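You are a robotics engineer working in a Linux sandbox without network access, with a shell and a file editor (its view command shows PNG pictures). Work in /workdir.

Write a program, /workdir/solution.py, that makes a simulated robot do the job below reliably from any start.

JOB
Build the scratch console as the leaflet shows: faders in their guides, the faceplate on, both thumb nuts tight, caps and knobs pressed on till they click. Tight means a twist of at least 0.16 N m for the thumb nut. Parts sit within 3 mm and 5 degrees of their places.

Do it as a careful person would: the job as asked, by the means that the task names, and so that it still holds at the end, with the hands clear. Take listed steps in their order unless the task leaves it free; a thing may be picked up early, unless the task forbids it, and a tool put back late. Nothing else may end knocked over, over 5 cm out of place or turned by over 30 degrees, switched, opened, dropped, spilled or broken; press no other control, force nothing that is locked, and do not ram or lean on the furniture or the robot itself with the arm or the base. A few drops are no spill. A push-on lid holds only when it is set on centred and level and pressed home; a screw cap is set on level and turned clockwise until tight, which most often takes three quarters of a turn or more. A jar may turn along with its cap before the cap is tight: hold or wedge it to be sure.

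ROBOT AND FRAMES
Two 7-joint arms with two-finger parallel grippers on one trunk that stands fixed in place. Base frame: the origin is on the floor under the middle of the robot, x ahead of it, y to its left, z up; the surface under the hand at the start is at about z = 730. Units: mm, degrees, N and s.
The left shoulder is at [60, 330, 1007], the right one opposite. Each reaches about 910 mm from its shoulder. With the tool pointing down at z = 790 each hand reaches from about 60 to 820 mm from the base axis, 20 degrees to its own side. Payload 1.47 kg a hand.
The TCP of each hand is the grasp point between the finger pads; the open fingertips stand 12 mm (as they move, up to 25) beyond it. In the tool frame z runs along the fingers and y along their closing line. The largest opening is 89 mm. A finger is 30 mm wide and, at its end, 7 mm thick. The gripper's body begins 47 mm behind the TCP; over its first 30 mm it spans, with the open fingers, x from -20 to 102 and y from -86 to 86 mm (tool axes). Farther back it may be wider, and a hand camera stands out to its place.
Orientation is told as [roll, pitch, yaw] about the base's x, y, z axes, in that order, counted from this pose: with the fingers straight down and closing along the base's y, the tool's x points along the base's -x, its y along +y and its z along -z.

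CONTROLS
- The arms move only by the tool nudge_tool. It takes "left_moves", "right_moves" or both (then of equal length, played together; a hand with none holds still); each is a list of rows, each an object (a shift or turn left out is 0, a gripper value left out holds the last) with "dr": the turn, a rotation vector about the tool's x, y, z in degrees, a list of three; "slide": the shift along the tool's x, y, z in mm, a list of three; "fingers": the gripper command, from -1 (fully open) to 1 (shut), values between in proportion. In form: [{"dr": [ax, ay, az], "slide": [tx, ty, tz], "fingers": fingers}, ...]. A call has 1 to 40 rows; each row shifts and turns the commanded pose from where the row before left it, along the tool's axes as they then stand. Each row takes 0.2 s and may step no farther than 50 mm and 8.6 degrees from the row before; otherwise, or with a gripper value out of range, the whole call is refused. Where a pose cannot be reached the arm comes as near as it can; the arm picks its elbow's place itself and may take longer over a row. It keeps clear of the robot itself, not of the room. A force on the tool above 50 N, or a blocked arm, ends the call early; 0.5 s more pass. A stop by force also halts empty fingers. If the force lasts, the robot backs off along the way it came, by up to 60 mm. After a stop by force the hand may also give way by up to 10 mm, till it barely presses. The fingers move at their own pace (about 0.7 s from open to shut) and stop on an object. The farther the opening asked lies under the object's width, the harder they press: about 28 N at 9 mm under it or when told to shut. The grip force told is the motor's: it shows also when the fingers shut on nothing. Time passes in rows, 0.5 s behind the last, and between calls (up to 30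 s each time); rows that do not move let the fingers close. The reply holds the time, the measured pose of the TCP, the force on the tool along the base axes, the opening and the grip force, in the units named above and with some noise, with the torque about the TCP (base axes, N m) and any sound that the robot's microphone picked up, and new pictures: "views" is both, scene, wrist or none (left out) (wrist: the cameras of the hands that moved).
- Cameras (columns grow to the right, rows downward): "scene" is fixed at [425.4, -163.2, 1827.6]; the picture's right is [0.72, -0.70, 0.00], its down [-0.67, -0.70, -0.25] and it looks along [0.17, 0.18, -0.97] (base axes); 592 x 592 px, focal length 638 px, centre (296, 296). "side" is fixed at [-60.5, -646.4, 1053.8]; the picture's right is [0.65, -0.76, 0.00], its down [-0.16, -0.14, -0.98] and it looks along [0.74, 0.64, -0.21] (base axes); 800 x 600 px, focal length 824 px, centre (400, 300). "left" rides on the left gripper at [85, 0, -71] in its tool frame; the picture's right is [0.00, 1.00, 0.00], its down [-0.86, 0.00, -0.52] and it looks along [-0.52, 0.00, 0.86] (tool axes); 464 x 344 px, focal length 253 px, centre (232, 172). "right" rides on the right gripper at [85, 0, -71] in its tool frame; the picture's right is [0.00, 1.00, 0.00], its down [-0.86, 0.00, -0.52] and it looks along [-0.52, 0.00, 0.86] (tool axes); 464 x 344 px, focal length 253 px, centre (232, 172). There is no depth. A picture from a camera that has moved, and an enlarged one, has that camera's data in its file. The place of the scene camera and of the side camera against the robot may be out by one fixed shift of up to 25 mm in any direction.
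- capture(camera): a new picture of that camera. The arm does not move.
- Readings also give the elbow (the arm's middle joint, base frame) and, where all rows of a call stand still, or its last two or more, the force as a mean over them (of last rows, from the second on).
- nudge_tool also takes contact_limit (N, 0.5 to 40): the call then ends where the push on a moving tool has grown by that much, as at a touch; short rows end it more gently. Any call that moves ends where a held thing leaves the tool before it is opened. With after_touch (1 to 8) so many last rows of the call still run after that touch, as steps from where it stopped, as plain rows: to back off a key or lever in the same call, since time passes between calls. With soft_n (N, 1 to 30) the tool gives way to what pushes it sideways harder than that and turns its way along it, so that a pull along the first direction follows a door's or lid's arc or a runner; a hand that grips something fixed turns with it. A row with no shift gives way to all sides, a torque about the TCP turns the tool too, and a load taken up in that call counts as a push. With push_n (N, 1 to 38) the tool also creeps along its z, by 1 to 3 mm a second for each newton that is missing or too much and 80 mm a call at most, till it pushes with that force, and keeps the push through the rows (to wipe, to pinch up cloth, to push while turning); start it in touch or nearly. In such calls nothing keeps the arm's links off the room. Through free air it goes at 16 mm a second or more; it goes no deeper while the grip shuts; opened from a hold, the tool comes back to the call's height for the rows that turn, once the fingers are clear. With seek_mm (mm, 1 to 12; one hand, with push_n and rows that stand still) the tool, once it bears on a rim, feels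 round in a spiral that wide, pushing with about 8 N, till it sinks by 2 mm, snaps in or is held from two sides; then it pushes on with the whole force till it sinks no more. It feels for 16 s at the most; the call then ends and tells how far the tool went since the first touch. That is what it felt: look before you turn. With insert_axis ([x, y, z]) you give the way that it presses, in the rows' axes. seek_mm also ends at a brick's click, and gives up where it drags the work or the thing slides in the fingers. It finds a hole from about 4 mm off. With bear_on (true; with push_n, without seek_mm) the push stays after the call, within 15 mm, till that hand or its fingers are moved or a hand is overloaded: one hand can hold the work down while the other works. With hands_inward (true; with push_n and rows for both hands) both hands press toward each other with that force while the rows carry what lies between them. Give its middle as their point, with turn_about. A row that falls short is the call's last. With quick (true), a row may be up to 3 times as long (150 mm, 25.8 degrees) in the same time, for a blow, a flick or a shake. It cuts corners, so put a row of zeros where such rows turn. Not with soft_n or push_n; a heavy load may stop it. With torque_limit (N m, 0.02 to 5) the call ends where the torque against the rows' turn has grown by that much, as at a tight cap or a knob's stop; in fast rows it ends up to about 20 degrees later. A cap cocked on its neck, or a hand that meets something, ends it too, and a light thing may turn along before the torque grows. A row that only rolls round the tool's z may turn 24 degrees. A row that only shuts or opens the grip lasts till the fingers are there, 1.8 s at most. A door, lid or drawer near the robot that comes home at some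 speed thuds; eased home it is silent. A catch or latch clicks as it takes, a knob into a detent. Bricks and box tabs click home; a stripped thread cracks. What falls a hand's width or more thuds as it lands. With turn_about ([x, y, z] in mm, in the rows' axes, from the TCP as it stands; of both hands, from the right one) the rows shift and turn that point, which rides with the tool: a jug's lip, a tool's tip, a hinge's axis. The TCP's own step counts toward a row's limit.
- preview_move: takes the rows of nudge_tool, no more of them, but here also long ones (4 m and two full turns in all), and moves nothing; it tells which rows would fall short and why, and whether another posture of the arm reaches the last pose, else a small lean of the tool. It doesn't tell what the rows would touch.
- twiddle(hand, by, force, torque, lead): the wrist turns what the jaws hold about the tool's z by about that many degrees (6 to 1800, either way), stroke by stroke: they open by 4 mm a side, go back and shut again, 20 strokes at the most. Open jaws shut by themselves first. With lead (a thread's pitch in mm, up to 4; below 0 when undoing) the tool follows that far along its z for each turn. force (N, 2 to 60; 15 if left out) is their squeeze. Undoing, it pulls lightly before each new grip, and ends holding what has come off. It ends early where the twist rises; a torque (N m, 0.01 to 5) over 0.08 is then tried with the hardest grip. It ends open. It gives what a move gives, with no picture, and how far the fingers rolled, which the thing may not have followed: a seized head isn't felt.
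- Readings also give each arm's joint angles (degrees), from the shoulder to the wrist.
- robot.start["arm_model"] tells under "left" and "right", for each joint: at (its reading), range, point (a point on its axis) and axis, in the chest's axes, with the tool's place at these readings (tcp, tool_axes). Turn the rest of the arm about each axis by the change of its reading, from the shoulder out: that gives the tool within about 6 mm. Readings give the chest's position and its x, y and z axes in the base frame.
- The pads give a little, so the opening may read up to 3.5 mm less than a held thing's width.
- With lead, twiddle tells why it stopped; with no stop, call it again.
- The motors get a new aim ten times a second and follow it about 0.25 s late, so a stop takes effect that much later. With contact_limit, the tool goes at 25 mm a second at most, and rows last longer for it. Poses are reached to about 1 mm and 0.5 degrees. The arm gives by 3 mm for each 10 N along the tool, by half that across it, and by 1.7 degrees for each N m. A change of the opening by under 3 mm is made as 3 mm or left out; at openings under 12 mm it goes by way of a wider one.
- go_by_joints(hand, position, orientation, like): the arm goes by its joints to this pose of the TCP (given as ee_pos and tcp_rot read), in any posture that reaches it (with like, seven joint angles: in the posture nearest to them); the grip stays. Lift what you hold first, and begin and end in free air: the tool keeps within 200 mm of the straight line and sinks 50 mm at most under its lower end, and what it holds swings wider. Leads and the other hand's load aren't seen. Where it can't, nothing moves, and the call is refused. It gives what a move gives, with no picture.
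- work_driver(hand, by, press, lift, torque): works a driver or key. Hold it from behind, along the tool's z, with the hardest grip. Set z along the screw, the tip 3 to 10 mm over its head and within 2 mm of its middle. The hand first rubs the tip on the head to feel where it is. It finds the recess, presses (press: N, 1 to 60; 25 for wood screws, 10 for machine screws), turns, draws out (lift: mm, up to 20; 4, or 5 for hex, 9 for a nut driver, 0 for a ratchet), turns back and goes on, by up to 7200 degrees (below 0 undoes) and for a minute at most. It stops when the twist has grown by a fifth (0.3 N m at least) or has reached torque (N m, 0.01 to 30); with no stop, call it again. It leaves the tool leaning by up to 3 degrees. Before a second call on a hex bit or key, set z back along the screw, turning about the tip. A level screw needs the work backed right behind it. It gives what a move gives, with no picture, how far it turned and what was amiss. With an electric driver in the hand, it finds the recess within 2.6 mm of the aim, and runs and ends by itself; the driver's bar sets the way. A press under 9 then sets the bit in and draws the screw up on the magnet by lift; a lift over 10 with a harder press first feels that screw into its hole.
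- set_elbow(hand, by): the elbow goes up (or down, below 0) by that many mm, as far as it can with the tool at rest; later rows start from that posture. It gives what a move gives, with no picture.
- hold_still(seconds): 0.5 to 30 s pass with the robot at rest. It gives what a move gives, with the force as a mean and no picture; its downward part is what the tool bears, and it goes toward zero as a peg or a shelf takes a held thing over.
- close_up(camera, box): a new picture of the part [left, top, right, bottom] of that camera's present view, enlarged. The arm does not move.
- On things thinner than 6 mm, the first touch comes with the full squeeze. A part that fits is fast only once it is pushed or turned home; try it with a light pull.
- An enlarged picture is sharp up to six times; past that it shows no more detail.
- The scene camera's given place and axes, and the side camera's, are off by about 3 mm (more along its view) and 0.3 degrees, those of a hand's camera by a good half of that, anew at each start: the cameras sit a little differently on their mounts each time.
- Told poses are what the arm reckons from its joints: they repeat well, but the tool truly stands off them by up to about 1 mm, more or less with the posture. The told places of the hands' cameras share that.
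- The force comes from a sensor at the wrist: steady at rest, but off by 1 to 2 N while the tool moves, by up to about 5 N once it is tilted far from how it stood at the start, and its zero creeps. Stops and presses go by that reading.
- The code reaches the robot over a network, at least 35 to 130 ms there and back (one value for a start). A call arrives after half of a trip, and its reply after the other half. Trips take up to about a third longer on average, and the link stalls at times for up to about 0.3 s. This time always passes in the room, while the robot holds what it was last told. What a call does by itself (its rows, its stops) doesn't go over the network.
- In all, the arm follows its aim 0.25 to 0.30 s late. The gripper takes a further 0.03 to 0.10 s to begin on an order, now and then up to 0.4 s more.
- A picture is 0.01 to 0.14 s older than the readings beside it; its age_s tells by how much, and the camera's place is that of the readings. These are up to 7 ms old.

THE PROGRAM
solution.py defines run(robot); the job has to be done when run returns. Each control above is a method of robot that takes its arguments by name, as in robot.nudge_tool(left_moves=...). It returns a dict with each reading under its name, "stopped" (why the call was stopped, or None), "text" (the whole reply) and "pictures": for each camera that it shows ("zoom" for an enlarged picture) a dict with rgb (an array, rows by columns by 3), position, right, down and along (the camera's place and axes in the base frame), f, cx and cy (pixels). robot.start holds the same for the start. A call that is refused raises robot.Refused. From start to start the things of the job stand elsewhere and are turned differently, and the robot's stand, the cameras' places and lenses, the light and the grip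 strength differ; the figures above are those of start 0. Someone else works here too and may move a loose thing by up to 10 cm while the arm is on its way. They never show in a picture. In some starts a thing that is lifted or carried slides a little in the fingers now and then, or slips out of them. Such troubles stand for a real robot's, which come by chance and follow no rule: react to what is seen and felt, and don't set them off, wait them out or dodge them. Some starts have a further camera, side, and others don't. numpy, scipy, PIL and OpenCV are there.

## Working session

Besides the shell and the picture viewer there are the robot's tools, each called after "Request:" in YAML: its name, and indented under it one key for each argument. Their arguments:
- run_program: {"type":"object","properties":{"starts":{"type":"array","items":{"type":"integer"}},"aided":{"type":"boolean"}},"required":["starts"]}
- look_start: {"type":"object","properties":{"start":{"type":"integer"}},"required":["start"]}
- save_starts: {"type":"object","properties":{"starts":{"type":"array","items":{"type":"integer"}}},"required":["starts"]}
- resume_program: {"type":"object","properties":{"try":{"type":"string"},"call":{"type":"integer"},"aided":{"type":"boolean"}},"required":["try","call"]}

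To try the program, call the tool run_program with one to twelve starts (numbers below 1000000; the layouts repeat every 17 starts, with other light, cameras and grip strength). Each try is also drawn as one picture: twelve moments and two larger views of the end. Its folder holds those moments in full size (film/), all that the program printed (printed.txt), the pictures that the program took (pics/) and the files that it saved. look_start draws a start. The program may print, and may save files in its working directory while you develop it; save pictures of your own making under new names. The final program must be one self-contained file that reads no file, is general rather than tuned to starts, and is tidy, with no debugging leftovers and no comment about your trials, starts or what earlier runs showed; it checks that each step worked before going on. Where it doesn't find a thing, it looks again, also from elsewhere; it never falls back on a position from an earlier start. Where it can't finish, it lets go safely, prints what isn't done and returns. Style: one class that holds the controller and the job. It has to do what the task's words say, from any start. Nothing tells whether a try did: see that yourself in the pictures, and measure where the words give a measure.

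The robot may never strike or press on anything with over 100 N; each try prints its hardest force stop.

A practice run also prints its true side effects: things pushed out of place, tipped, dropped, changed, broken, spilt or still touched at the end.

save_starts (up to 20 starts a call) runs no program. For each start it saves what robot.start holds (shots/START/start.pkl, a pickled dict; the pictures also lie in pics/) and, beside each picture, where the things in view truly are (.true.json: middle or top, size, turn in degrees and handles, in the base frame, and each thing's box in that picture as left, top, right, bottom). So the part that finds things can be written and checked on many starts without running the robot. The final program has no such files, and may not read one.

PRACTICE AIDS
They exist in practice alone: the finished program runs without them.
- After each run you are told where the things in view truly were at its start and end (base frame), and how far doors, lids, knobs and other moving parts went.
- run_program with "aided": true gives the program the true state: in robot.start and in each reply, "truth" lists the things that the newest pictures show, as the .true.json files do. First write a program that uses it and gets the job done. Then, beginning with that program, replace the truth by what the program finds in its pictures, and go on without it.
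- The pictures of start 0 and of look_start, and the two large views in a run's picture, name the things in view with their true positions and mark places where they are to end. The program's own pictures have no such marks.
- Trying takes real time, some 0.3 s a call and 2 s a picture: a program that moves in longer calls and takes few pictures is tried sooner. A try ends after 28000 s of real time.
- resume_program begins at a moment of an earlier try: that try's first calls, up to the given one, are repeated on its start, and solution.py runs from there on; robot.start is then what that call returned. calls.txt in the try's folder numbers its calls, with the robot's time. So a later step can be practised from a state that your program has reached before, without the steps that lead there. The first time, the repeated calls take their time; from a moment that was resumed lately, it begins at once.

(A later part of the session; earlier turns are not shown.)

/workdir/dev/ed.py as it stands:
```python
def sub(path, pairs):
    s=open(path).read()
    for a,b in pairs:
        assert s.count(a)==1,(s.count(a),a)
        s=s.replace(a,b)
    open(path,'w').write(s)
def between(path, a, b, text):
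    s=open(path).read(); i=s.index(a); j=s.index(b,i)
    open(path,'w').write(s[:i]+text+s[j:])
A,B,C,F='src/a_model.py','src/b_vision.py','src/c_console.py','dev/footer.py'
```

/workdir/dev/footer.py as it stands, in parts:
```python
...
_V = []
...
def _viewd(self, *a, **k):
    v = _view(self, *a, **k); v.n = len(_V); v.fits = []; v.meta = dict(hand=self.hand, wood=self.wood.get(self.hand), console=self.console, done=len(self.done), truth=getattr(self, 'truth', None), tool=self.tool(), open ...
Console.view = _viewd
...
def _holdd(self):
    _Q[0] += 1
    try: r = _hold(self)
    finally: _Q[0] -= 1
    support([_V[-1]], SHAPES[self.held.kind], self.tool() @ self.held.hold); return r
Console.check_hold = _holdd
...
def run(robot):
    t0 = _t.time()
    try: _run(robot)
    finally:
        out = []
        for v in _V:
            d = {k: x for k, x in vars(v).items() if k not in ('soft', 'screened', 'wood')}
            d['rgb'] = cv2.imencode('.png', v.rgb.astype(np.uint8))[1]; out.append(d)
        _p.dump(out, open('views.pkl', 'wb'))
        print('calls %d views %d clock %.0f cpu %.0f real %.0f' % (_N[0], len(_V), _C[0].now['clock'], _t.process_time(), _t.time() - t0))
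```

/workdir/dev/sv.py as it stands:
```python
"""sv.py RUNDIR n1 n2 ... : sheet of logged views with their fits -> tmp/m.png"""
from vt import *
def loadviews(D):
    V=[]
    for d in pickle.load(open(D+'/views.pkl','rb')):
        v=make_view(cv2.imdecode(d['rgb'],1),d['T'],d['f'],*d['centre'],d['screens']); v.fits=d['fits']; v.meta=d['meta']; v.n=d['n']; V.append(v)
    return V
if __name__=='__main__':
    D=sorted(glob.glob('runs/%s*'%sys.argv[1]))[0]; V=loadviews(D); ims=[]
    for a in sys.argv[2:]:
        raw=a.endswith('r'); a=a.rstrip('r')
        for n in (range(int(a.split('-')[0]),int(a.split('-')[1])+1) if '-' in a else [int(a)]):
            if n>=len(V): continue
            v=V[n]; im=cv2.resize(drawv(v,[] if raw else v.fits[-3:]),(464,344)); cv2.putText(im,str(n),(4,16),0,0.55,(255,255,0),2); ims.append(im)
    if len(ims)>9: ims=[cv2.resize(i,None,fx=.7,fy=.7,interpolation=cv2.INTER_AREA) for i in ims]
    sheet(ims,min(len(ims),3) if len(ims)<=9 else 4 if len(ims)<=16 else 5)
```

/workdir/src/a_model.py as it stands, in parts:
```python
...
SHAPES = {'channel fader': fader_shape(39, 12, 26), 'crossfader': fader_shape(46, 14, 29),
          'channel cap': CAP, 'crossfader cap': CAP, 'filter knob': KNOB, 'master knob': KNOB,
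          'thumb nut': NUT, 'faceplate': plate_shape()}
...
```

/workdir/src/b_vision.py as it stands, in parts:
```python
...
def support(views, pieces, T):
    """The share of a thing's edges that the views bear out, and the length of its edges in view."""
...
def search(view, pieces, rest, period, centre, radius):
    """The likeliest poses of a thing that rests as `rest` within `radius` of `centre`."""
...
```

```bash
cd /workdir; sed -n 521,1060p src/c_console.py
```

```text
        floor = apply(T, SKINS[part.kind])[:, 2].min()
        for handle in HANDLES[part.kind]:
            centre = apply(T, handle.centre)
            flat = np.maximum(handle.half - (handle.corner, handle.corner, 0), 2)
            spots = apply(T, handle.centre + flat * np.array(
                list(itertools.product(np.linspace(-0.9, 0.9, 7), repeat=3))))
            for (heading, width), lean, height, shift in itertools.product(
                    self.closing_lines(T, handle), leans, heights, (0, 3, 7, 11, -3, -7, -11)):
                end = centre + shift * unit(heading)
                end[2] = floor + height + 15 * abs(np.sin(np.radians(lean)))
                tool = tool_pose(end, heading, lean) @ pose(z=-fingertip(width))
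                x, _, z = ((spots - end) @ tool[:3, :3]).T
                contact = np.mean((abs(x) < 15) & (z < 0) & (z > -35)) * max(np.ptp(x) / 30, 1)
                if contact > 0.22:
                    bumped = sum(distance(tool, bump) < 25 and angle_between(tool, bump) < 35
                                 for bump in self.bumps)
                    cost = (abs(lean) / 40 + abs(self.twist(tool)) / 150 + abs(shift) / 15
                            - contact + (width < 8) + (width > 70) / 2 + bumped)
                    options.append((cost, (round(heading), lean), SimpleNamespace(
                        tool=tilt @ tool, up=tilt[:3, 2], width=width, hold=inv(tool) @ T)))
        own = [p for p in SHAPES[part.kind] if p.half[2] > 0.5]
        reached = {}
        for _, way, grasp in sorted(options, key=lambda option: option[0]):
            if not reached.get(way, True) or allowed and not allowed(grasp):
                continue
            reached[way] = reached.get(way) or (self.reaches(grasp.tool)
                                                and self.reaches(raised(grasp.tool, 50)))
            for spare in (14, 8) if reached[way] else ():
                grasp.opening = min(grasp.width + spare, FULL_OPENING)
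                fingers = apply(grasp.tool, gripper_skin(round(grasp.width + 2)))
                if (self.room_for(grasp.tool, grasp.opening, part) >= MARGIN + (spare > 8)
                        and clearance(fingers, [(part.T, own)]) > 0.4):
                    yield grasp
                    break

    def placing(self, step, hold):
        """The part's pose in the console that leaves the hand most room, or None."""
        period = RESTS[step.kind][0][1] or 15
        best, best_score = None, -np.inf
        for yaw in range(0, 360, period):
            place = step.place @ pose(yaw=yaw)
            tool = self.console @ place @ inv(hold)
            if abs(self.twist(tool)) < 160:
                room = self.room_for(tool, 2 * HANDLES[step.kind][0].half[1] + 8)
                score = min(room, 4.0) - abs(self.twist(tool)) / 60
                if room > 0 and score > best_score and self.reaches(tool):
                    best, best_score = place, score
        return best

    def fitting_grasp(self, part, step):
        """A grasp from straight above with which an upright part can be put in its place."""
        handle = HANDLES[part.kind][0]
        height = 12.8 if part.kind.endswith('fader') else 5.5

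        def allowed(grasp):
            centred = abs(apply(grasp.hold, handle.centre)[0]) < (8 if handle.half[0] > 30 else 1)
            return (centred and grasp.width == 2 * handle.half[1]
                    and (part.kind != 'faceplate' or self.placing(step, grasp.hold) is not None))

        return next(self.grasps(part, [0], [height], allowed), None) if upright(part) else None

    def righting_grasp(self, part):
        """A steeply leaning grasp; leaning back by a right angle then stands the part up."""
        def allowed(grasp):
            return (grasp.tool @ turn(y=-90) @ grasp.hold)[2, 2] > part.T[2, 2] + 0.5

        return None if upright(part) else next(self.grasps(part, [60], [1.5], allowed), None)

    def free_spots(self, part, avoid):
        """Spots on the table with room for a part, the handiest for fitting it first."""
        size, hand = np.linalg.norm(SHAPES[part.kind][0].half[:2]), hands_for(part.kind)[0]
        spots = [np.array([x, y, TABLE]) for x in range(280, 800, 25) for y in range(-600, 620, 25)]
        spots = [s for s in spots if 380 < self.polar(s, hand)[0] < 620 and self.polar(s)[0] < 680
                 and (s[1] - self.console[1, 3]) * np.sign(self.shoulder(hand)[1]) > -100
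                 and self.on_table(s, size + 70)]
        unknown = [(pose(*spot[:2], TABLE), [disc('block', 0, 0, 25, 0, 20)])
                   for spot in self.puzzles + [bump[:3, 3] for bump in self.bumps]]
        things = self.obstacles(part)[1:] + unknown + list(avoid)
        rooms = [clearance(s[None] + (0, 0, 10), things, size + 100) - size for s in spots]
        costs = [np.linalg.norm(s - middle(part)) / 4 + abs(self.polar(s, hand)[0] - 520) / 4 - room
                 for s, room in zip(spots, rooms)]
        return [spots[i] for i in np.argsort(costs) if rooms[i] > 20]

    def setting_down(self, part, hold, tool, width, avoid=()):
        """The tool's pose that sets a held part on a free spot, leaning as `tool` does, or None.

        It is turned so that the next grasp there, to stand it up or to fit it, has room.
        """
        tool = levelling(part.kind, tool @ hold, tool[:3, 3]) @ tool
        rest = set_on_level(part.kind, pose(*-(tool @ hold)[:3, 3]) @ tool @ hold)
        drop = TABLE + GRAZE + 0.3 - apply(pose(z=TABLE) @ rest @ inv(hold),
                                           gripper_skin(round(width)))[:, 2].min()
        fallback = None
        for spot in self.free_spots(part, avoid)[:60:3]:
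            azimuth = self.polar(spot)[1]
            twists = sorted(range(-120, 121, 30), key=lambda t: abs(t - self.twist(tool)))
            for twist in twists:
                T = pose(*spot, azimuth + twist - heading_of(tool)) @ rest
                goal = raised(T, max(drop, 0)) @ inv(hold)
                if (self.room_for(goal, min(width + 14, FULL_OPENING), part) < MARGIN
                        or not self.reaches(goal) or not self.reaches(raised(goal, 60))):
                    continue
                fallback = goal if fallback is None else fallback
                if self.has_next_grasp(part, T):
                    return goal
        return fallback

    def has_next_grasp(self, part, T):
        before, part.T = part.T, T
        if upright(part):
            above = tool_pose(middle(part) + (0, 0, 20), bearing(T[:3, 0]))
            handy = self.room_for(above, 60, part) > 4
        else:
            handy = self.righting_grasp(part) is not None
        part.T = before
        return handy

    def moving_plan(self, part, avoid=()):
        """A grasp and a place to set the part down: stood up if it can be, else just handier."""
        righting = self.righting_grasp(part) if part.sure or not lying(part) else None
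        plain = self.grasps(part, (0, 15, 30, 45, -15, -30), (2.0, 6.0, 12.8, 26.0))
        for grasp in itertools.chain([righting] if righting else [], itertools.islice(plain, 4)):
            tool = grasp.tool @ turn(y=-90) if grasp is righting else grasp.tool
            goal = self.setting_down(part, grasp.hold, tool, grasp.width, avoid)
            if goal is not None:
                return grasp, goal
        return None

    # ---- handling parts

    def pick(self, part, grasp):
        """Grips a part; tells False, with nothing touched, if it does not lie as planned for."""
        self.grip(grasp.opening)
        self.travel(pose(*50 * grasp.up) @ grasp.tool)
        before = part.T
        if not self.inspect(part):
            return False
        if is_round(part.kind):
            part.T = part.T @ pose(yaw=bearing(before[:3, 0] @ part.T[:3, :3]))
        goal = part.T @ inv(grasp.hold)
        if self.room_for(goal, grasp.opening, part) < MARGIN - 1.5:
            return False
        self.lower(pose(*8 * grasp.up) @ goal)
        self.lower(goal, 3, 2.5)
        self.grip(0)
        x, _, z = (inv(self.tool()) @ part.T - grasp.hold)[:3, 3]
        part.hold, part.width = pose(x, 0, z) @ grasp.hold, grasp.width
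        self.forget(part)
        self.held = part
        self.check_grip()
        return True

    def lift(self):
        if self.feel(raised(self.tool(), 15), 5, 11):
            kind = self.held.kind
            self.release(self.read('opening') + 8)
            raise RuntimeError(f'the {kind} is stuck')

    def gripping(self):
        width = self.held.width
        return max(width - 4, 1) < self.read('opening') < width + 3

    def check_grip(self):
        if not self.gripping():
            raise RuntimeError(f'the {self.held.kind} is not between the fingers')

    def check_hold(self):
        """Sees how the held part sits in the fingers; tells whether that is about as gripped."""
        self.check_grip()
        part, tool, pieces = self.held, self.tool(), SHAPES[self.held.kind]
        centre = apply(part.hold, HANDLES[part.kind][0].centre)
        view = self.view(apply(tool, centre), 2.4 * np.linalg.norm(pieces[0].half) + 25)
        view.screens.pop()
        best = None
        for slide, tip in ((0, 0), (4, 0), (0, 12), (0, -12), (8, 0), (4, 25), (4, -25)):
            T = tool @ pose(*centre + (0, 0, slide)) @ turn(y=tip) @ pose(*-centre) @ part.hold
            for play in (0.5, 6):
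                fit = fit_pose([view], pieces, T, (1, 0.2, 3, 0.2, play, 0.3),
                               (3, 2, 1.2, 0.8, 0.6, 0.5), tool[:3, :3])
                best = fit if best is None or fit.share > best.share + 0.06 else best
        before = part.hold
        if best.share > 0.6:
            part.hold = inv(tool) @ best.T
        return (best.share > (0.6 if part.kind == 'faceplate' else 0.72)
                and distance(before, part.hold) < 6.5 and angle_between(before, part.hold) < 8)

    def put_down(self, goal):
        part = self.held
        self.travel(raised(goal, 30))
        self.check_hold()
        part.T = goal @ part.hold
        self.lower(raised(goal, 5 + max(TABLE - underside(part), 0)), 5, 3)
        self.feel(goal, 2, 3)
        self.release(min(part.width + 14, FULL_OPENING))
        part.T = self.tool() @ part.hold
        part.T = levelling(part.kind, part.T, middle(part)) @ part.T
        part.T = raised(part.T, TABLE - underside(part))
        self.parts.append(part)
        self.rise(50)

    def release(self, opening):
        self.held = None
        self.grip(opening)

    def move_aside(self, part, avoid=()):
        """Sets a part down where it is handier; if it is hemmed in, a neighbour goes first."""
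        near = [p for p in self.parts if p is not part and gap_between(part, p) < 45]
        busy = self.hand
        for thing, self.hand in itertools.product([part] + near, hands_for(part.kind)):
            plan = self.moving_plan(thing, avoid)
            if plan:
                break
        hand, self.hand = self.hand, busy
        if not plan:
            self.forget(part)
            raise RuntimeError(f'the {part.kind} cannot be gripped where it lies')
        grasp, goal = plan
        self.use(hand)
        if self.pick(thing, grasp):
            self.lift()
            self.put_down(goal @ grasp.hold @ inv(thing.hold))

    def fetch(self, step):
        """Takes the part for a step from straight above, first standing it up if need be."""
        for _ in range(12):
            part = self.find(step.kind)
            grasp = self.fitting_grasp(part, step)
            if grasp:
                if self.pick(part, grasp):
                    return self.lift()
                continue
            ends = [side * 95 * part.T[:3, 2] + (0, 0, 150) for side in (1, -1)]
            if lying(part) and not part.sure and self.aim(middle(part), ends):
                self.inspect(part)
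            else:
                self.move_aside(part)
        raise RuntimeError(f'the {step.kind} could not be taken')

    # ---- moving the console

    def strain(self, console):
        """How far the places in a console lie outside the reach of the hand that fills them."""
        radii = [self.polar(apply(console, step.place[:3, 3]), hands_for(step.kind)[0])[0]
                 for step in STEPS[len(self.done):]]
        return max(max(radii) - REACH, 330 - min(radii), 0)

    def lane(self, shift):
        x, y, _ = shift @ self.console[:3, :3] / 2
        return self.console, [piece('block', x, y, 125 + abs(x), 100 + abs(y), 3, SHAFT_TOP)]

    def in_lane(self, shift):
        return [part for part in self.parts
                if clearance(apply(part.T, SKINS[part.kind]), [self.lane(shift)]) < 12]

    def bring_within_reach(self):
        """Draws the console nearer, with its lane cleared first, till all places can be reached."""
        def cost(shift):
            goal = pose(*shift) @ self.console
            corners = apply(goal, list(itertools.product((-125, 125), (-100, 100), [0])))
            if (not all(self.on_table(corner, 20) for corner in corners)
                    or clearance(apply(goal, SKINS['chassis']), self.room[1:]) < 20):
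                return np.inf
            return (10 * self.strain(goal) + np.linalg.norm(shift)
                    + sum(900 if p.kind == 'faceplate' else 100 for p in self.in_lane(shift)))

        for _ in range(10):
            if self.strain(self.console) < 8:
                return
            shift = min((length * unit(bearing(self.console[:3, 0]) + side) for side, length in
                         itertools.product(range(0, 360, 90), range(20, 261, 15))), key=cost)
            in_lane = self.in_lane(shift)
            if in_lane:
                self.move_aside(in_lane[0], [self.lane(shift)])
            else:
                self.haul(shift)
        raise RuntimeError('the console could not be brought within reach')

    def haul(self, shift):
        """Slides the console by its leading wall or, with the faceplate on, by the meter."""
        side = round(bearing(shift @ self.console[:3, :3]) / 90) * 90
        if self.plate_on():
            point, width = np.array([0, 0, DECK + 4]), 30 if side % 180 else 68
        else:
            point, width = unit(side) * (123.5, 98.5, 0) + (0, 0, GUIDE), 3
        holds = [tool_pose(point + (0, 0, fingertip(width)), side + quarter) for quarter in (90, -90)]
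        options = [(hand, hold) for hand in ('right', 'left') for hold in holds
                   if all(self.reaches(pose(*way) @ self.console @ hold, hand)
                          for way in ((0, 0, 50), shift, shift + (0, 0, 50)))]
        if not options:
            raise RuntimeError('the console is out of reach')
        hand, hold = options[0]
        self.use(hand)
        self.grip(width + 14)
        self.travel(raised(self.console @ hold, 50))
        view = self.view()
        if not self.fit_console(view):
            return self.find_console()
        self.notice(view)
        if self.in_lane(shift):
            return
        self.lower(self.console @ hold)
        self.grip(0)
        start = self.tool()
        if abs(self.read('opening') - width) < 4:
            self.drag(shift)
        self.console = pose(*(self.tool() - start)[:2, 3]) @ self.console
        self.grip(width + 14)
        self.rise(50)
        if not self.fit_console(self.view()):
            self.find_console()

    def drag(self, shift):
        """Draws what the fingers hold along the table without bearing down on it."""
        aim, rest = self.tool(), np.array(self.read('ft_force'))
        goal = aim[:3, 3] + shift
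        for _ in range(50):
            way, push = (goal - self.tool()[:3, 3])[:2], self.read('ft_force') - rest
            if np.linalg.norm(way) < 4 or np.linalg.norm(push) > 33:
                break
            ahead = pose(*way * min(1, 8 / np.linalg.norm(way)), 0.3 * push[2]) @ aim
            self.follow([ahead], aim)
            aim = ahead
        self.follow([self.tool()], aim)

    def put_console_back(self):
        self.parts = []
        for _ in range(3):
            shift = (self.home - self.console)[:3, 3] * (1, 1, 0)
            if np.linalg.norm(shift) < 25:
                return
            self.haul(shift)
        raise RuntimeError('the console did not slide')

    # ---- fitting parts

    def height(self, step):
        """How far the held part stands above its seat."""
        return (self.tool() @ self.held.hold - self.console @ step.place)[2, 3]

    def present(self, step):
        """Brings the held part to just above its place, checking on both when it is near."""
        place = self.placing(step, self.held.hold)
        if place is None:
            raise RuntimeError(f'the place of the {step.kind} is out of reach')

        def above(height):
            return raised(self.console @ place, height) @ inv(self.held.hold)

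        self.begun, self.heard = True, ''
        self.travel(above(SHAFT_TOP + 28 - place[2, 3]))
        if step.kind != 'faceplate' and not self.fit_console(self.view()):
            self.find_console()
            raise RuntimeError('the console was moved')
        if not self.check_hold():
            raise RuntimeError(f'the {step.kind} slid in the fingers')
        self.lower(above(step.travel + 10))
        self.lower(above(step.travel + 3), 3, 2)
        self.feel(above(-1), 1.5, 3)

    def enter_place(self, step):
        """Feels the held part into its guide, or onto its stud, lever or shaft."""
        entered = step.travel - 0.8 if step.kind == 'thumb nut' else 5.0 if self.plate_on() else 2.0
        for slack in (0, 0.5, 1):
            if self.height(step) > entered + slack:
                self.nudge([{}] * 10, push_n=8, seek_mm=4)
        self.check_grip()
        if self.height(step) > entered + 1.5:
            raise RuntimeError(f'the {step.kind} did not go in')

    def clicked(self):
        return 'snap' in self.heard or 'click' in self.heard

    def press(self, force):
        """Pushes down up to a force or a click, giving way sideways, then takes the load off."""
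        aim, rest = self.tool(), np.array(self.read('ft_force'))
        for _ in range(20):
            push = self.read('ft_force') - rest
            if push[2] > force or self.plate_on() and self.clicked():
                break
            goal = pose(*0.35 * push[:2], -2.0) @ aim
            self.follow([goal], aim)
            aim = goal
        self.follow([self.tool()], aim)

    def press_with_fingertips(self, step):
        top = self.console @ step.place @ pose(z=SKINS[step.kind][:, 2].max())
        goal = tool_pose(top[:3, 3] + (0, 0, fingertip(0)), heading_of(self.tool()))
        self.grip(0)
        self.travel(raised(goal, 20))
        if self.feel(raised(goal, -2), 2):
            self.press(34)
        self.rise(20)
        self.grip(36)
        self.rise(15)

    def tighten(self):
        self.held = None
        for _ in range(4):
            stopped = self.command('twiddle', hand=self.hand, by=1080, force=15, torque=0.22,
                                   lead=1)['stopped']
            if stopped and 'torque asked for' in stopped:
                return
            if stopped:
                break
        raise RuntimeError('the thumb nut did not come tight')

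    def sitting(self, step, heights):
        """The part that is seen at about one of these heights in a step's place, or None.

        It is looked for from where the hand is, if that is near, and then from two sides.
        """
        place = self.console @ step.place
        for side in (None, 0, 180):
            if side is None:
                if distance(self.tool(), place) > 110:
                    continue
            elif not self.aim(place[:3, 3], [90 * unit(side + more) + (0, 0, 170)
                                             for more in (-60, -20, 20, 60)]):
                continue
            view = self.view_of(step.kind, place)
            fit = max((fit_pose([view], SHAPES[step.kind], raised(place, height),
                                (0.7, 0.7, 3, 2, 2, 2), (3, 2, 1.2, 0.8, 0.6))
                       for height in heights), key=lambda fit: fit.share)
            if fit.share > 0.65 and has_colours_of(step.kind, view, self.wood[self.hand], fit.T):
                return SimpleNamespace(kind=step.kind, T=fit.T)
        return None

    def resume(self, step):
        """Grips a part again that an earlier attempt has left in its place; tells if it did."""
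        self.grip(36)
        part = self.sitting(step, np.linspace(0, step.travel, 4))
        grasp = part and self.fitting_grasp(part, step)
        if not grasp:
            return False
        self.enter(part)
        try:
            return self.pick(part, grasp)
        finally:
            self.forget(part)

    def fit(self, step):
        self.use(hands_for(step.kind)[0])
        if not (self.begun and self.resume(step)):
            self.prepare(step)
            self.fetch(step)
            self.present(step)
        self.enter_place(step)
        opening, clicks = self.held.width + 8, step.kind.endswith(('cap', 'knob'))
        if step.kind == 'thumb nut':
            self.tighten()
        else:
            self.press(0.7 * self.read('finger_force') if clicks else 5)
        self.release(opening)
        self.rise(45)
        if clicks and not self.clicked():
            self.press_with_fingertips(step)
        if clicks and not self.clicked():
            raise RuntimeError(f'the {step.kind} did not click')
        part, place = self.sitting(step, [0]), self.console @ step.place
        if not part or distance(part.T, place) > 2.8 or angle_between(part.T, place) > 4.5:
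            raise RuntimeError(f'the {step.kind} does not sit in its place')
        self.pieces += step.pieces
        self.done.append(step)
        self.begun, self.bumps = False, []

    def prepare(self, step):
        """Sees to it that the console is within reach and the step's hand knows its camera."""
        self.bring_within_reach()
        self.use(hands_for(step.kind)[0])
        if self.hand not in self.calibrated:
            self.calibrate()

    def take_stock(self):
        """Finds every part before anything is moved."""
        if 'right' not in self.calibrated:
            self.calibrate()
        for kind in dict.fromkeys(step.kind for step in STEPS):
            if self.missing(kind):
                self.find(kind)

    # ---- the job

    def recover(self):
        """Frees the hand after a mishap: what it still holds goes back on the table."""
        if self.held and self.gripping():
            self.lift()
        else:
            self.release(self.read('opening') + 8 * (self.read('finger_force') > 3))
        if self.room_with_load(self.tool()) < 20:
            self.rise(40)
        if self.held:
            part = self.held
            self.check_hold()
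            part.T = self.tool() @ part.hold
            goal = self.setting_down(part, part.hold, self.tool(), part.width)
            if goal is None:
                raise RuntimeError(f'there is no room to set the {part.kind} down')
            self.put_down(goal)
            view = self.look_down(*self.console[:2, 3], 300)
            if view and not self.fit_console(view):
                self.find_console()
        elif self.bumps and distance(self.tool(), self.bumps[-1]) < 70:
            view = self.look_down(*self.bumps[-1][:2, 3], 250)
            if view:
                self.notice(view)

    def attempt(self, action, *arguments):
        """Runs a step, again after each mishap; gives the last mishap if it never works."""
        trouble = None
        for _ in range(6):
            try:
                if trouble:
                    self.recover()
                action(*arguments)
                return None
            except (RuntimeError, self.robot.Refused) as error:
                trouble = str(error)
        return trouble

    def build(self):
        trouble = self.attempt(self.survey) or self.attempt(self.take_stock)
        for step in STEPS:
            trouble = trouble or self.attempt(self.fit, step)
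        if trouble:
            self.attempt(self.recover)
            print(f'Stopped: {trouble}. Not fitted:',
                  ', '.join(step.kind for step in STEPS[len(self.done):]))
        elif self.attempt(self.put_console_back):
            print('The console is built, but could not be slid back to where it stood.')
        else:
            print('The console is built.')
        self.attempt(self.travel, self.parking())


def run(robot):
    Console(robot).build()
```

```bash
cd /workdir; grep -n -B22 -A28 '!! lower' runs/015_start11/log.txt | cut -c1-200
```

```text
(no output)
```

```bash
cd /workdir; for s in 1 2 4 9 11 14; do echo == $s; cat runs/015_start$s/printed.txt; grep -E 'FORGET|REPLACED|seat' runs/015_start$s/log.txt | sed 's/^ *//' | cut -c1-170; done; for s in 3 5 6 7 10; do echo == $s; ls runs/015_start$s; tail -2 runs/015_start$s/log.txt | cut -c1-160; done
```

```text
== 1
The console is built.
calls 516 views 122 clock 1316 cpu 161 real 2552
seat [-0.5  0.5 -3.1] [0.24, -0.05, 0.34]
seat [-0.1 -0.7  2.6] [0.25, -0.44, 0.2]
== 2
The console is built.
calls 432 views 118 clock 1264 cpu 157 real 2535
seat [ 0.9  1.2 -3.1] [0.07, 0.29, -0.08]
seat [-0.8 -0.8  1.9] [0.1, -0.08, -0.22]
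FORGET faceplate<460.5 210.8 732.9 x-171> 0.93/412 by inspect view 46
== 4
!! t847 travel: stopped in row 7 (right hand): the held thing left the tool; the commanded pose is now the
!! t1243 pick: the master knob is not between the fingers
The console is built.
calls 545 views 139 clock 1392 cpu 164 real 2677
seat [-2.3 -1.  -0.9] [-0.22, 0.18, -0.18]
seat [ 2.4  2.  -1.3] [0.44, -0.14, -0.12]
== 9
!! t199 feel: stopped in row 6 (right hand): the held thing left the tool; the commanded pose is now the
!! t1182 travel: stopped in row 10 (right hand): the held thing left the tool; the commanded pose is now th
The console is built.
calls 486 views 131 clock 1294 cpu 177 real 2537
seat [-0.5 -0.5 -0.8] [0.14, -0.08, 0.13]
seat [-0.4  0.6  1.4] [0.03, 0.15, -0.25]
== 11
!! t367 pick: the hand met something on its way
The console is built.
calls 543 views 128 clock 1384 cpu 156 real 2519
seat [-1.4  0.9 -0.5] [0.23, 0.01, 0.23]
seat [-1.1  0.1  0.2] [0.09, -0.04, 0.06]
FORGET faceplate<588.9 447.6 730.8 x34> 0.97/573 by inspect view 53
== 14
!! t168 travel: stopped in row 7 (right hand): the held thing left the tool; the commanded pose is now the
The console is built.
calls 530 views 133 clock 1367 cpu 162 real 2501
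seat [ 2.  -0.   1.2] [0.07, 0.21, -0.19]
seat [-1.2 -0.3  2.9] [-0.09, 0.03, -0.46]
== 3
log.txt
pics
printed.txt
solution.py
    fitting_grasp -> None 
    move_aside channel cap<538.2 -186.1 736.1 x132 t90> 0.91/59 
== 5
log.txt
pics
printed.txt
solution.py
    inspect crossfader cap<567.4 -247.3 736.1 x78 t90> 0.98/71 
      support (view96) <566.5 -247.1 735.9 x77 t90> 0.95 140
== 6
log.txt
pics
printed.txt
solution.py
        inspect crossfader cap<454.4 -384.0 736.1 x83 t90> 0.97/55 
          support (view118) <454.4 -383.9 736.1 x83 t90> 0.96 117
== 7
log.txt
pics
printed.txt
solution.py
    inspect channel cap<573.9 -221.7 736.1 x173 t90> 0.94/63 
      support (view71) <572.2 -220.7 736.2 x174 t90> 0.96 115
== 10
log.txt
pics
printed.txt
solution.py
        inspect channel cap<558.2 -434.2 736.1 x110 t90> 0.88/53 
          support (view68) <558.2 -434.6 736.1 x110 t90> 0.97 119
```

```bash
cd /workdir; grep -n -B24 -A30 '!! pick' runs/015_start11/log.txt | sed 's/^\([0-9]*.\) */\1 /' | cut -c1-190
```

```text
242- sitting -> crossfader<376.7 98.6 773.0 x89> 
243- fit faceplate 
244- travel <435.9 -466.9 1000.0 x-20> @<439.2 -466.1 1001.2 x-20> F[ 0.3  0.5 -0.4] o35.3 t340 [ -1 -15 -17 126  -5  68   4]
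245- calibrate 
246- grip 20 -> None @<435.4 466.8 1000.4 x20> F[0.  0.2 0.2] o19.6 t341
247- travel <462.3 145.3 945.0 x60> @<462.4 145.2 945.3 x60> F[-0.3  0.4  0.2] o19.6 t344 [ -4  -4  28 125   2  59  83]
248- travel <443.2 129.8 912.0 x-60 t30> @<443.4 129.6 911.9 x-60 t30> F[-0.5  1.8 -0.3] o19.6 t349 [ 26 -14  -2 150  43  25 -73]
249- travel <500.6 74.5 945.0 x-30> @<500.5 75.4 945.0 x-30> F[-0.1  0.4  0.2] o19.6 t352 [ 20   9  11 110  -2  61   2]
250- travel <421.0 69.8 945.0 x-120> @<420.9 68.9 944.4 x-120> F[-0.2  0.4  0.1] o19.6 t355 [ 20  -3  16 124   1  59 -85]
251- seat [-1.1  0.1  0.2] [0.09, -0.04, 0.06]
252- support (view45,view46,view47,view48) <460.2 96.1 730.3 x-1> 0.86 12498
253- fetch faceplate 
254- find -> faceplate<589.0 446.7 730.3 x34> 0.97/573 
255- placing -> <0.0 0.0 66.0 x0> 
256- fitting_grasp -> grasp(<589.0 446.7 760.6 x34> w30 o44) 
257- pick faceplate<589.0 446.7 730.3 x34> 0.97/573 grasp(<589.0 446.7 760.6 x34> w30 o44) 
258- grip 44.00 -> None @<421.0 69.0 944.4 x-120> F[-0.3  0.3  0.2] o43.6 t357
259- travel <589.0 446.7 810.6 x34> @<589.8 446.8 809.8 x33> F[-0.3  0.4  0.2] o43.6 t363 [  0  26 -14 110   9  44  15]
260- inspect faceplate<589.0 446.7 730.3 x34> 0.97/573 
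261- support (view50) <588.9 447.6 730.8 x34> 0.90 913
262- recognise view50 [589.  446.7 730.3] 15 -> faceplate<588.9 447.6 730.8 x34> 0.90/367
263- inspect -> True 
264- feel <588.9 447.6 769.1 x34> 5.00 -> False @<588.8 447.5 769.4 x34> F[-0.2  0.5  0.3] o43.6 t366
265- feel <588.9 447.6 761.1 x34> 3 -> True @<588.9 447.1 766.7 x34> F[-0.4  0.4  0.8] o43.6 t367
266: !! pick RuntimeError('the hand met something on its way') @<588.9 447.1 766.7 x34> F[-0.4  0.4  0.8] o43.6 t367 [-0.1, 30.9, -13.0, 111.4, 10.1, 38.7, 14.4]
267- recover 
268- grip 43.60 -> None @<589.0 447.1 766.7 x34> F[-0.3  0.4  0.4] o43.6 t368
269- look_down 588.90 447.64 250 
270- grip 20 -> None @<589.0 446.9 806.3 x34> F[-0.1  0.4  0.2] o19.6 t371
271- travel <552.8 459.0 876.0 x-17 t30> @<552.5 459.6 875.9 x-17 t30> F[-0.6  1.4  0.5] o19.6 t374 [-24   4   7 136  49  21 -77]
272- look_down -> view51 
273- fit faceplate 
274- fetch faceplate 
275- find -> faceplate<588.9 447.6 730.8 x34> 0.97/573 
276- placing -> <0.0 0.0 66.0 x0> 
277- placing -> <0.0 0.0 66.0 x0> 
278- fitting_grasp -> grasp(<588.9 447.6 761.1 x34> w30 o44) 
279- pick faceplate<588.9 447.6 730.8 x34> 0.97/573 grasp(<588.9 447.6 761.1 x34> w30 o44) 
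280- grip 44.00 -> None @<552.6 459.6 875.9 x-17 t30> F[-0.8  1.5  0.7] o43.6 t376
281- travel <588.9 447.6 811.1 x34> @<588.7 446.6 811.8 x33> F[-0.1  0.4  0.3] o43.6 t379 [ -2  25 -12 111   7  44  16]
282- inspect faceplate<588.9 447.6 730.8 x34> 0.97/573 
283- support (view53) <588.1 449.1 730.9 x33> 0.22 914
284- recognise view53 [588.9 447.6 730.8] 15 -> None
285- FORGET faceplate<588.9 447.6 730.8 x34> 0.97/573 by inspect view 53
286- inspect -> False 
287- pick -> False 
288- look_down 588.70 446.60 400 
289- grip 20 -> None @<588.6 446.7 811.9 x33> F[-0.3  0.3  0.3] o19.6 t380
290- travel <551.7 438.5 1026.0 x12 t30> @<552.5 439.5 1025.2 x12 t30> F[-0.2  0.9  1.1] o19.6 t383 [  1 -14 -13 134  -6  31   5]
291- look_down -> view54 
292- recognise view54 [536.7 733.7 730. ] 70 -> None
293- recognise view54 [559.3 485.5 730. ] 70 -> faceplate<542.8 476.2 730.5 x33> 0.97/463
294- find -> faceplate<542.8 476.2 730.5 x33> 0.97/463 
295- placing -> <0.0 0.0 66.0 x0> 
296- fitting_grasp -> grasp(<542.8 476.2 760.7 x33> w30 o44) 
```

```bash
cd /workdir; grep -n -B12 -A22 'FORGET' runs/015_start11/log.txt | sed 's/^\([0-9]*.\) */\1 /' | cut -c1-190;  grep -n -B12 -A16 'FORGET' runs/015_start2/log.txt | sed 's/^\([0-9]*.\) */\1 /' | cut -c1-190
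```

```text
273- fit faceplate 
274- fetch faceplate 
275- find -> faceplate<588.9 447.6 730.8 x34> 0.97/573 
276- placing -> <0.0 0.0 66.0 x0> 
277- placing -> <0.0 0.0 66.0 x0> 
278- fitting_grasp -> grasp(<588.9 447.6 761.1 x34> w30 o44) 
279- pick faceplate<588.9 447.6 730.8 x34> 0.97/573 grasp(<588.9 447.6 761.1 x34> w30 o44) 
280- grip 44.00 -> None @<552.6 459.6 875.9 x-17 t30> F[-0.8  1.5  0.7] o43.6 t376
281- travel <588.9 447.6 811.1 x34> @<588.7 446.6 811.8 x33> F[-0.1  0.4  0.3] o43.6 t379 [ -2  25 -12 111   7  44  16]
282- inspect faceplate<588.9 447.6 730.8 x34> 0.97/573 
283- support (view53) <588.1 449.1 730.9 x33> 0.22 914
284- recognise view53 [588.9 447.6 730.8] 15 -> None
285: FORGET faceplate<588.9 447.6 730.8 x34> 0.97/573 by inspect view 53
286- inspect -> False 
287- pick -> False 
288- look_down 588.70 446.60 400 
289- grip 20 -> None @<588.6 446.7 811.9 x33> F[-0.3  0.3  0.3] o19.6 t380
290- travel <551.7 438.5 1026.0 x12 t30> @<552.5 439.5 1025.2 x12 t30> F[-0.2  0.9  1.1] o19.6 t383 [  1 -14 -13 134  -6  31   5]
291- look_down -> view54 
292- recognise view54 [536.7 733.7 730. ] 70 -> None
293- recognise view54 [559.3 485.5 730. ] 70 -> faceplate<542.8 476.2 730.5 x33> 0.97/463
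294- find -> faceplate<542.8 476.2 730.5 x33> 0.97/463 
295- placing -> <0.0 0.0 66.0 x0> 
296- fitting_grasp -> grasp(<542.8 476.2 760.7 x33> w30 o44) 
297- pick faceplate<542.8 476.2 730.5 x33> 0.97/463 grasp(<542.8 476.2 760.7 x33> w30 o44) 
298- grip 44.00 -> None @<552.1 439.8 1025.9 x13 t30> F[-0.4  0.9  1.2] o43.6 t385
299- travel <542.8 476.2 810.7 x33> @<542.1 475.5 810.4 x33> F[-0.2  0.7  0.2] o43.6 t388 [ -4  20 -13 120   7  41  11]
300- inspect faceplate<542.8 476.2 730.5 x33> 0.97/463 
301- support (view56) <542.2 476.1 730.7 x33> 0.89 912
302- recognise view56 [542.8 476.2 730.5] 15 -> faceplate<542.2 476.1 730.7 x33> 0.89/355
303- inspect -> True 
304- feel <542.2 476.1 769.0 x33> 5.00 -> False @<542.3 476.5 769.1 x33> F[-0.2  0.6  0.3] o43.6 t391
305- feel <542.2 476.1 761.0 x33> 3 -> False @<541.9 476.6 761.5 x33> F[-0.1  0.3  0.1] o43.6 t392
306- grip 0 -> None @<542.3 476.6 761.6 x33> F[-1.2  0.   3.5] o30.1 t394
307- pick -> True 
186- seat [-0.8 -0.8  1.9] [0.1, -0.08, -0.22]
187- support (view41,view42,view43,view44) <580.4 -49.3 729.9 x0> 0.76 12692
188- fetch faceplate 
189- find -> faceplate<460.5 210.8 732.9 x-171> 0.93/412 
190- placing -> <0.0 0.0 66.0 x0> 
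191- fitting_grasp -> grasp(<460.5 210.8 763.2 x9> w30 o44) 
192- pick faceplate<460.5 210.8 732.9 x-171> 0.93/412 grasp(<460.5 210.8 763.2 x9> w30 o44) 
193- grip 44.00 -> None @<483.8 -33.8 944.3 x-126> F[-0.2  0.1 -0.3] o43.7 t239
194- travel <460.5 210.8 813.2 x9> @<461.8 210.7 813.3 x9> F[-0.3  0.  -0.2] o43.7 t244 [ -7   6  23 139  -4  36  28]
195- inspect faceplate<460.5 210.8 732.9 x-171> 0.93/412 
196- support (view46) <461.6 212.5 734.4 x-169> 0.12 833
197- recognise view46 [460.5 210.8 732.9] 15 -> None
198: FORGET faceplate<460.5 210.8 732.9 x-171> 0.93/412 by inspect view 46
199- inspect -> False 
200- pick -> False 
201- look_down 461.80 210.70 400 
202- grip 20 -> None @<461.8 210.5 813.2 x9> F[-0.2 -0.1 -0.3] o19.6 t246
203- travel <425.3 220.7 1027.9 x-17 t30> @<424.1 220.8 1027.6 x-17 t30> F[-0.2 -0.3 -0.4] o19.6 t248 [  4 -42  12 154  14  39 -10]
204- look_down -> view47 
205- recognise view47 [478.8 263.9 730. ] 70 -> faceplate<469.2 264.5 731.5 x-170> 0.95/507
206- find -> faceplate<469.2 264.5 731.5 x-170> 0.95/507 
207- placing -> <0.0 0.0 66.0 x0> 
208- fitting_grasp -> grasp(<469.2 264.5 761.7 x10> w30 o44) 
209- pick faceplate<469.2 264.5 731.5 x-170> 0.95/507 grasp(<469.2 264.5 761.7 x10> w30 o44) 
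210- grip 44.00 -> None @<424.2 220.7 1027.5 x-17 t30> F[-0.2 -0.2 -0.4] o43.7 t250
211- travel <469.2 264.5 811.7 x10> @<469.5 264.6 811.0 x10> F[-0.2  0.1 -0.1] o43.7 t253 [-13   6  22 140  -4  35  22]
212- inspect faceplate<469.2 264.5 731.5 x-170> 0.95/507 
213- support (view49) <469.0 265.2 730.1 x-170> 0.82 831
214- recognise view49 [469.2 264.5 731.5] 15 -> faceplate<469.0 265.2 730.0 x-170> 0.82/269
```

```bash
cd /workdir; grep -hE 'feel .*-> True' runs/015_start*/log.txt runs/014_start*/log.txt | sed 's/^ *//' | awk '{print}' | cut -c1-150 | python3 -c "
import sys,re,numpy as np
rows=[]
for l in sys.stdin:
    m=re.search(r'F\[\s*([-\d.]+)\s+([-\d.]+)\s+([-\d.]+)\s*\]',l)
    f=np.array([float(x) for x in m.groups()]); rows.append((np.linalg.norm(f),l.strip()))
rows.sort()
print(len(rows))
for r in rows[:25]: print('%.1f'%r[0],r[1])
print(np.percentile([r[0] for r in rows],[10,50,90,100]))
"
```

```text
160
0.1 feel <445.8 79.5 826.9 x44> 1.50 3 -> True @<445.7 79.6 834.8 x44> F[0.  0.1 0. ] o23.6 t552
0.1 feel <515.0 100.7 806.9 x-1> 1.50 3 -> True @<515.2 101.1 809.5 x-2> F[-0.1  0.   0. ] o24.0 t173
0.1 feel <377.7 98.0 810.1 x88> 1.50 3 -> True @<378.0 98.4 814.4 x89> F[ 0.  -0.1 -0.1] o28.1 t293
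0.2 feel <582.8 -302.0 757.1 x3> 3 -> True @<582.2 -300.8 765.6 x3> F[-0.1  0.1  0.1] o38.0 t558
0.2 feel <656.9 -97.5 830.3 x-16> 1.50 3 -> True @<657.3 -97.7 844.6 x-16> F[-0.1 -0.1 -0.1] o20.5 t1234
0.2 feel <515.6 -9.3 808.5 x-1> 1.50 3 -> True @<515.9 -9.4 818.5 x-2> F[-0.2  0.   0.1] o24.0 t202
0.2 feel <540.1 -57.0 810.8 x-1> 1.50 3 -> True @<540.3 -57.2 820.3 x-2> F[-0.2  0.   0.1] o24.0 t218
0.2 feel <455.0 151.6 810.7 x-1> 1.50 3 -> True @<455.4 151.6 820.2 x-2> F[ 0.1  0.2 -0.1] o23.9 t207
0.2 feel <549.5 53.0 810.6 x-1> 1.50 3 -> True @<549.5 53.1 812.3 x-1> F[0.2 0.1 0.1] o23.9 t217
0.2 feel <636.6 -21.2 831.1 x28> 1.50 3 -> True @<637.1 -21.0 833.2 x28> F[-0.1  0.2  0.1] o20.3 t1558
0.3 feel <658.3 -3.0 830.1 x35> 1.50 3 -> True @<658.3 -2.1 844.3 x35> F[-0.2  0.2  0. ] o20.4 t1094
0.3 feel <550.8 49.5 809.6 x-1> 1.50 3 -> True @<551.3 49.9 811.0 x-1> F[ 0.1 -0.3  0. ] o23.9 t201
0.3 feel <473.1 -1.7 809.5 x89> 1.50 3 -> True @<473.4 -1.9 810.8 x89> F[ 0.1  0.1 -0.3] o28.1 t286
0.3 feel <496.7 -51.0 831.0 x90> 1.50 3 -> True @<496.9 -51.2 844.9 x90> F[-0.3  0.1 -0.1] o22.1 t1011
0.4 feel <459.5 42.8 810.5 x-1> 1.50 3 -> True @<459.6 43.0 811.5 x-1> F[-0.3  0.   0.2] o24.1 t235
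0.4 feel <685.3 -130.4 827.1 x11> 1.50 3 -> True @<685.4 -130.2 834.9 x11> F[-0.1  0.3  0.2] o24.4 t326
0.4 feel <410.3 129.8 828.0 x51> 1.50 3 -> True @<409.8 129.7 835.9 x51> F[-0.2 -0.1  0.3] o23.7 t547
0.4 feel <500.7 -6.2 810.1 x-1> 1.50 3 -> True @<500.8 -5.8 810.9 x-1> F[-0.2 -0.1  0.3] o24.0 t244
0.4 feel <574.3 -103.5 832.8 x0> 1.50 3 -> True @<573.7 -103.9 845.0 x0> F[0.2 0.3 0.1] o22.0 t970
0.4 feel <507.9 103.1 809.4 x-1> 1.50 3 -> True @<508.0 103.4 810.8 x-1> F[0.  0.1 0.4] o24.0 t159
0.4 feel <683.3 -129.6 826.8 x11> 1.50 3 -> True @<683.6 -130.5 835.7 x11> F[ 0.4  0.  -0.1] o23.5 t546
0.4 feel <451.5 41.0 832.2 x-1> 1.50 3 -> True @<452.1 41.2 834.4 x-2> F[ 0.1 -0.4  0.1] o22.0 t978
0.4 feel <650.9 -84.4 827.3 x18> 1.50 3 -> True @<651.6 -84.8 835.1 x18> F[-0.1 -0.1  0.4] o24.4 t364
0.4 feel <430.7 48.8 808.4 x89> 1.50 3 -> True @<430.9 48.8 810.1 x89> F[-0.2  0.   0.4] o28.2 t243
0.4 feel <454.1 151.4 832.3 x-1> 1.50 3 -> True @<454.4 151.5 834.2 x-1> F[ 0.2 -0.4  0. ] o22.0 t876
[ 0.37416574  0.6891165   1.5680966  13.69561974]
```

```bash
cd /workdir; python3 dev/sv.py 015_start11 49 50 51 53 && echo ok; sed -n '/ 36[5-8]\.[0-9] s/p' runs/015_start11/calls.txt
```

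```text
ok
178 366.0 s nudge_tool
179 367.3 s nudge_tool
180 368.3 s nudge_tool
```

View /workdir/tmp/m.png

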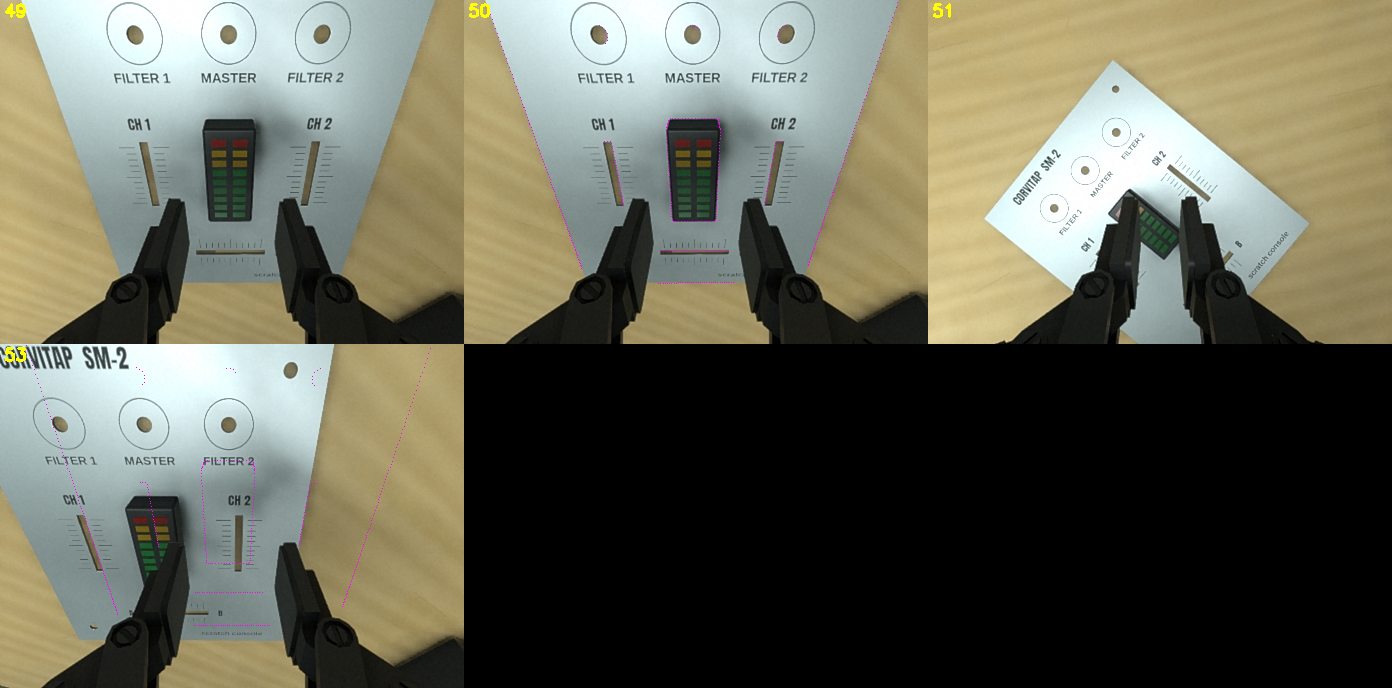

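```bash
cd /workdir; python3 - <<'E'
import sys; sys.path.insert(0,'dev')
from ed import *
sub(F,[("room=self.room, table=self.table); _V.append(v); return v",
"room=self.room, table=self.table); _LAST[0] = v\n    _V.append({**{k: x for k, x in vars(v).items() if k not in ('soft', 'screened', 'wood')}, 'rgb': cv2.imencode('.png', v.rgb.astype(np.uint8))[1]}); return v"),
("_V = []\n","_V = []; _LAST = [None]\n"),
("support([_V[-1]], SHAPES","support([_LAST[0]], SHAPES"),
("""        out = []
        for v in _V:
            d = {k: x for k, x in vars(v).items() if k not in ('soft', 'screened', 'wood')}
            d['rgb'] = cv2.imencode('.png', v.rgb.astype(np.uint8))[1]; out.append(d)
        _p.dump(out, open('views.pkl', 'wb'))
        print('calls %d views %d clock %.0f cpu %.0f real %.0f' % (_N[0], len(_V), _C[0].now['clock'], _t.process_time(), _t.time() - t0))""",
"""        _p.dump(_V, open('views.pkl', 'wb')); import resource
        print('calls %d views %d clock %.0f cpu %.0f real %.0f MB %.0f' % (_N[0], len(_V), _C[0].now['clock'], _t.process_time(), _t.time() - t0, resource.getrusage(resource.RUSAGE_SELF).ru_maxrss / 1024))""")])
E
cat dev/build.sh; dev/build.sh dev; python3 -c "import solution"; df -h /workdir | tail -1; du -sh runs; free -m
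```

```text
#!/bin/bash
# dev/build.sh        -> final file;  dev/build.sh dev [extra.py] -> with the logging footer
cd /workdir
cat src/a_model.py src/b_vision.py src/c_*.py > solution.py
if [ "$1" = dev ]; then
  echo "
_LOUD = 'survey find_console calibrate fit fetch pick put_down move_aside inspect haul present enter_place press_with_fingertips tighten sitting resume recover reset_posture put_console_back study look_down'.split()" >> solution.py
  cat dev/footer.py >> solution.py
  [ -n "$2" ] && cat "$2" >> solution.py
fi
python3 -c "import ast;ast.parse(open('solution.py').read())"
/dev/vda        252G  2.8G   79G   4% /
1.4G	runs
               total        used        free      shared  buff/cache   available
Mem:            3984         397        3368          13         443        3587
Swap:              0           0           0
```

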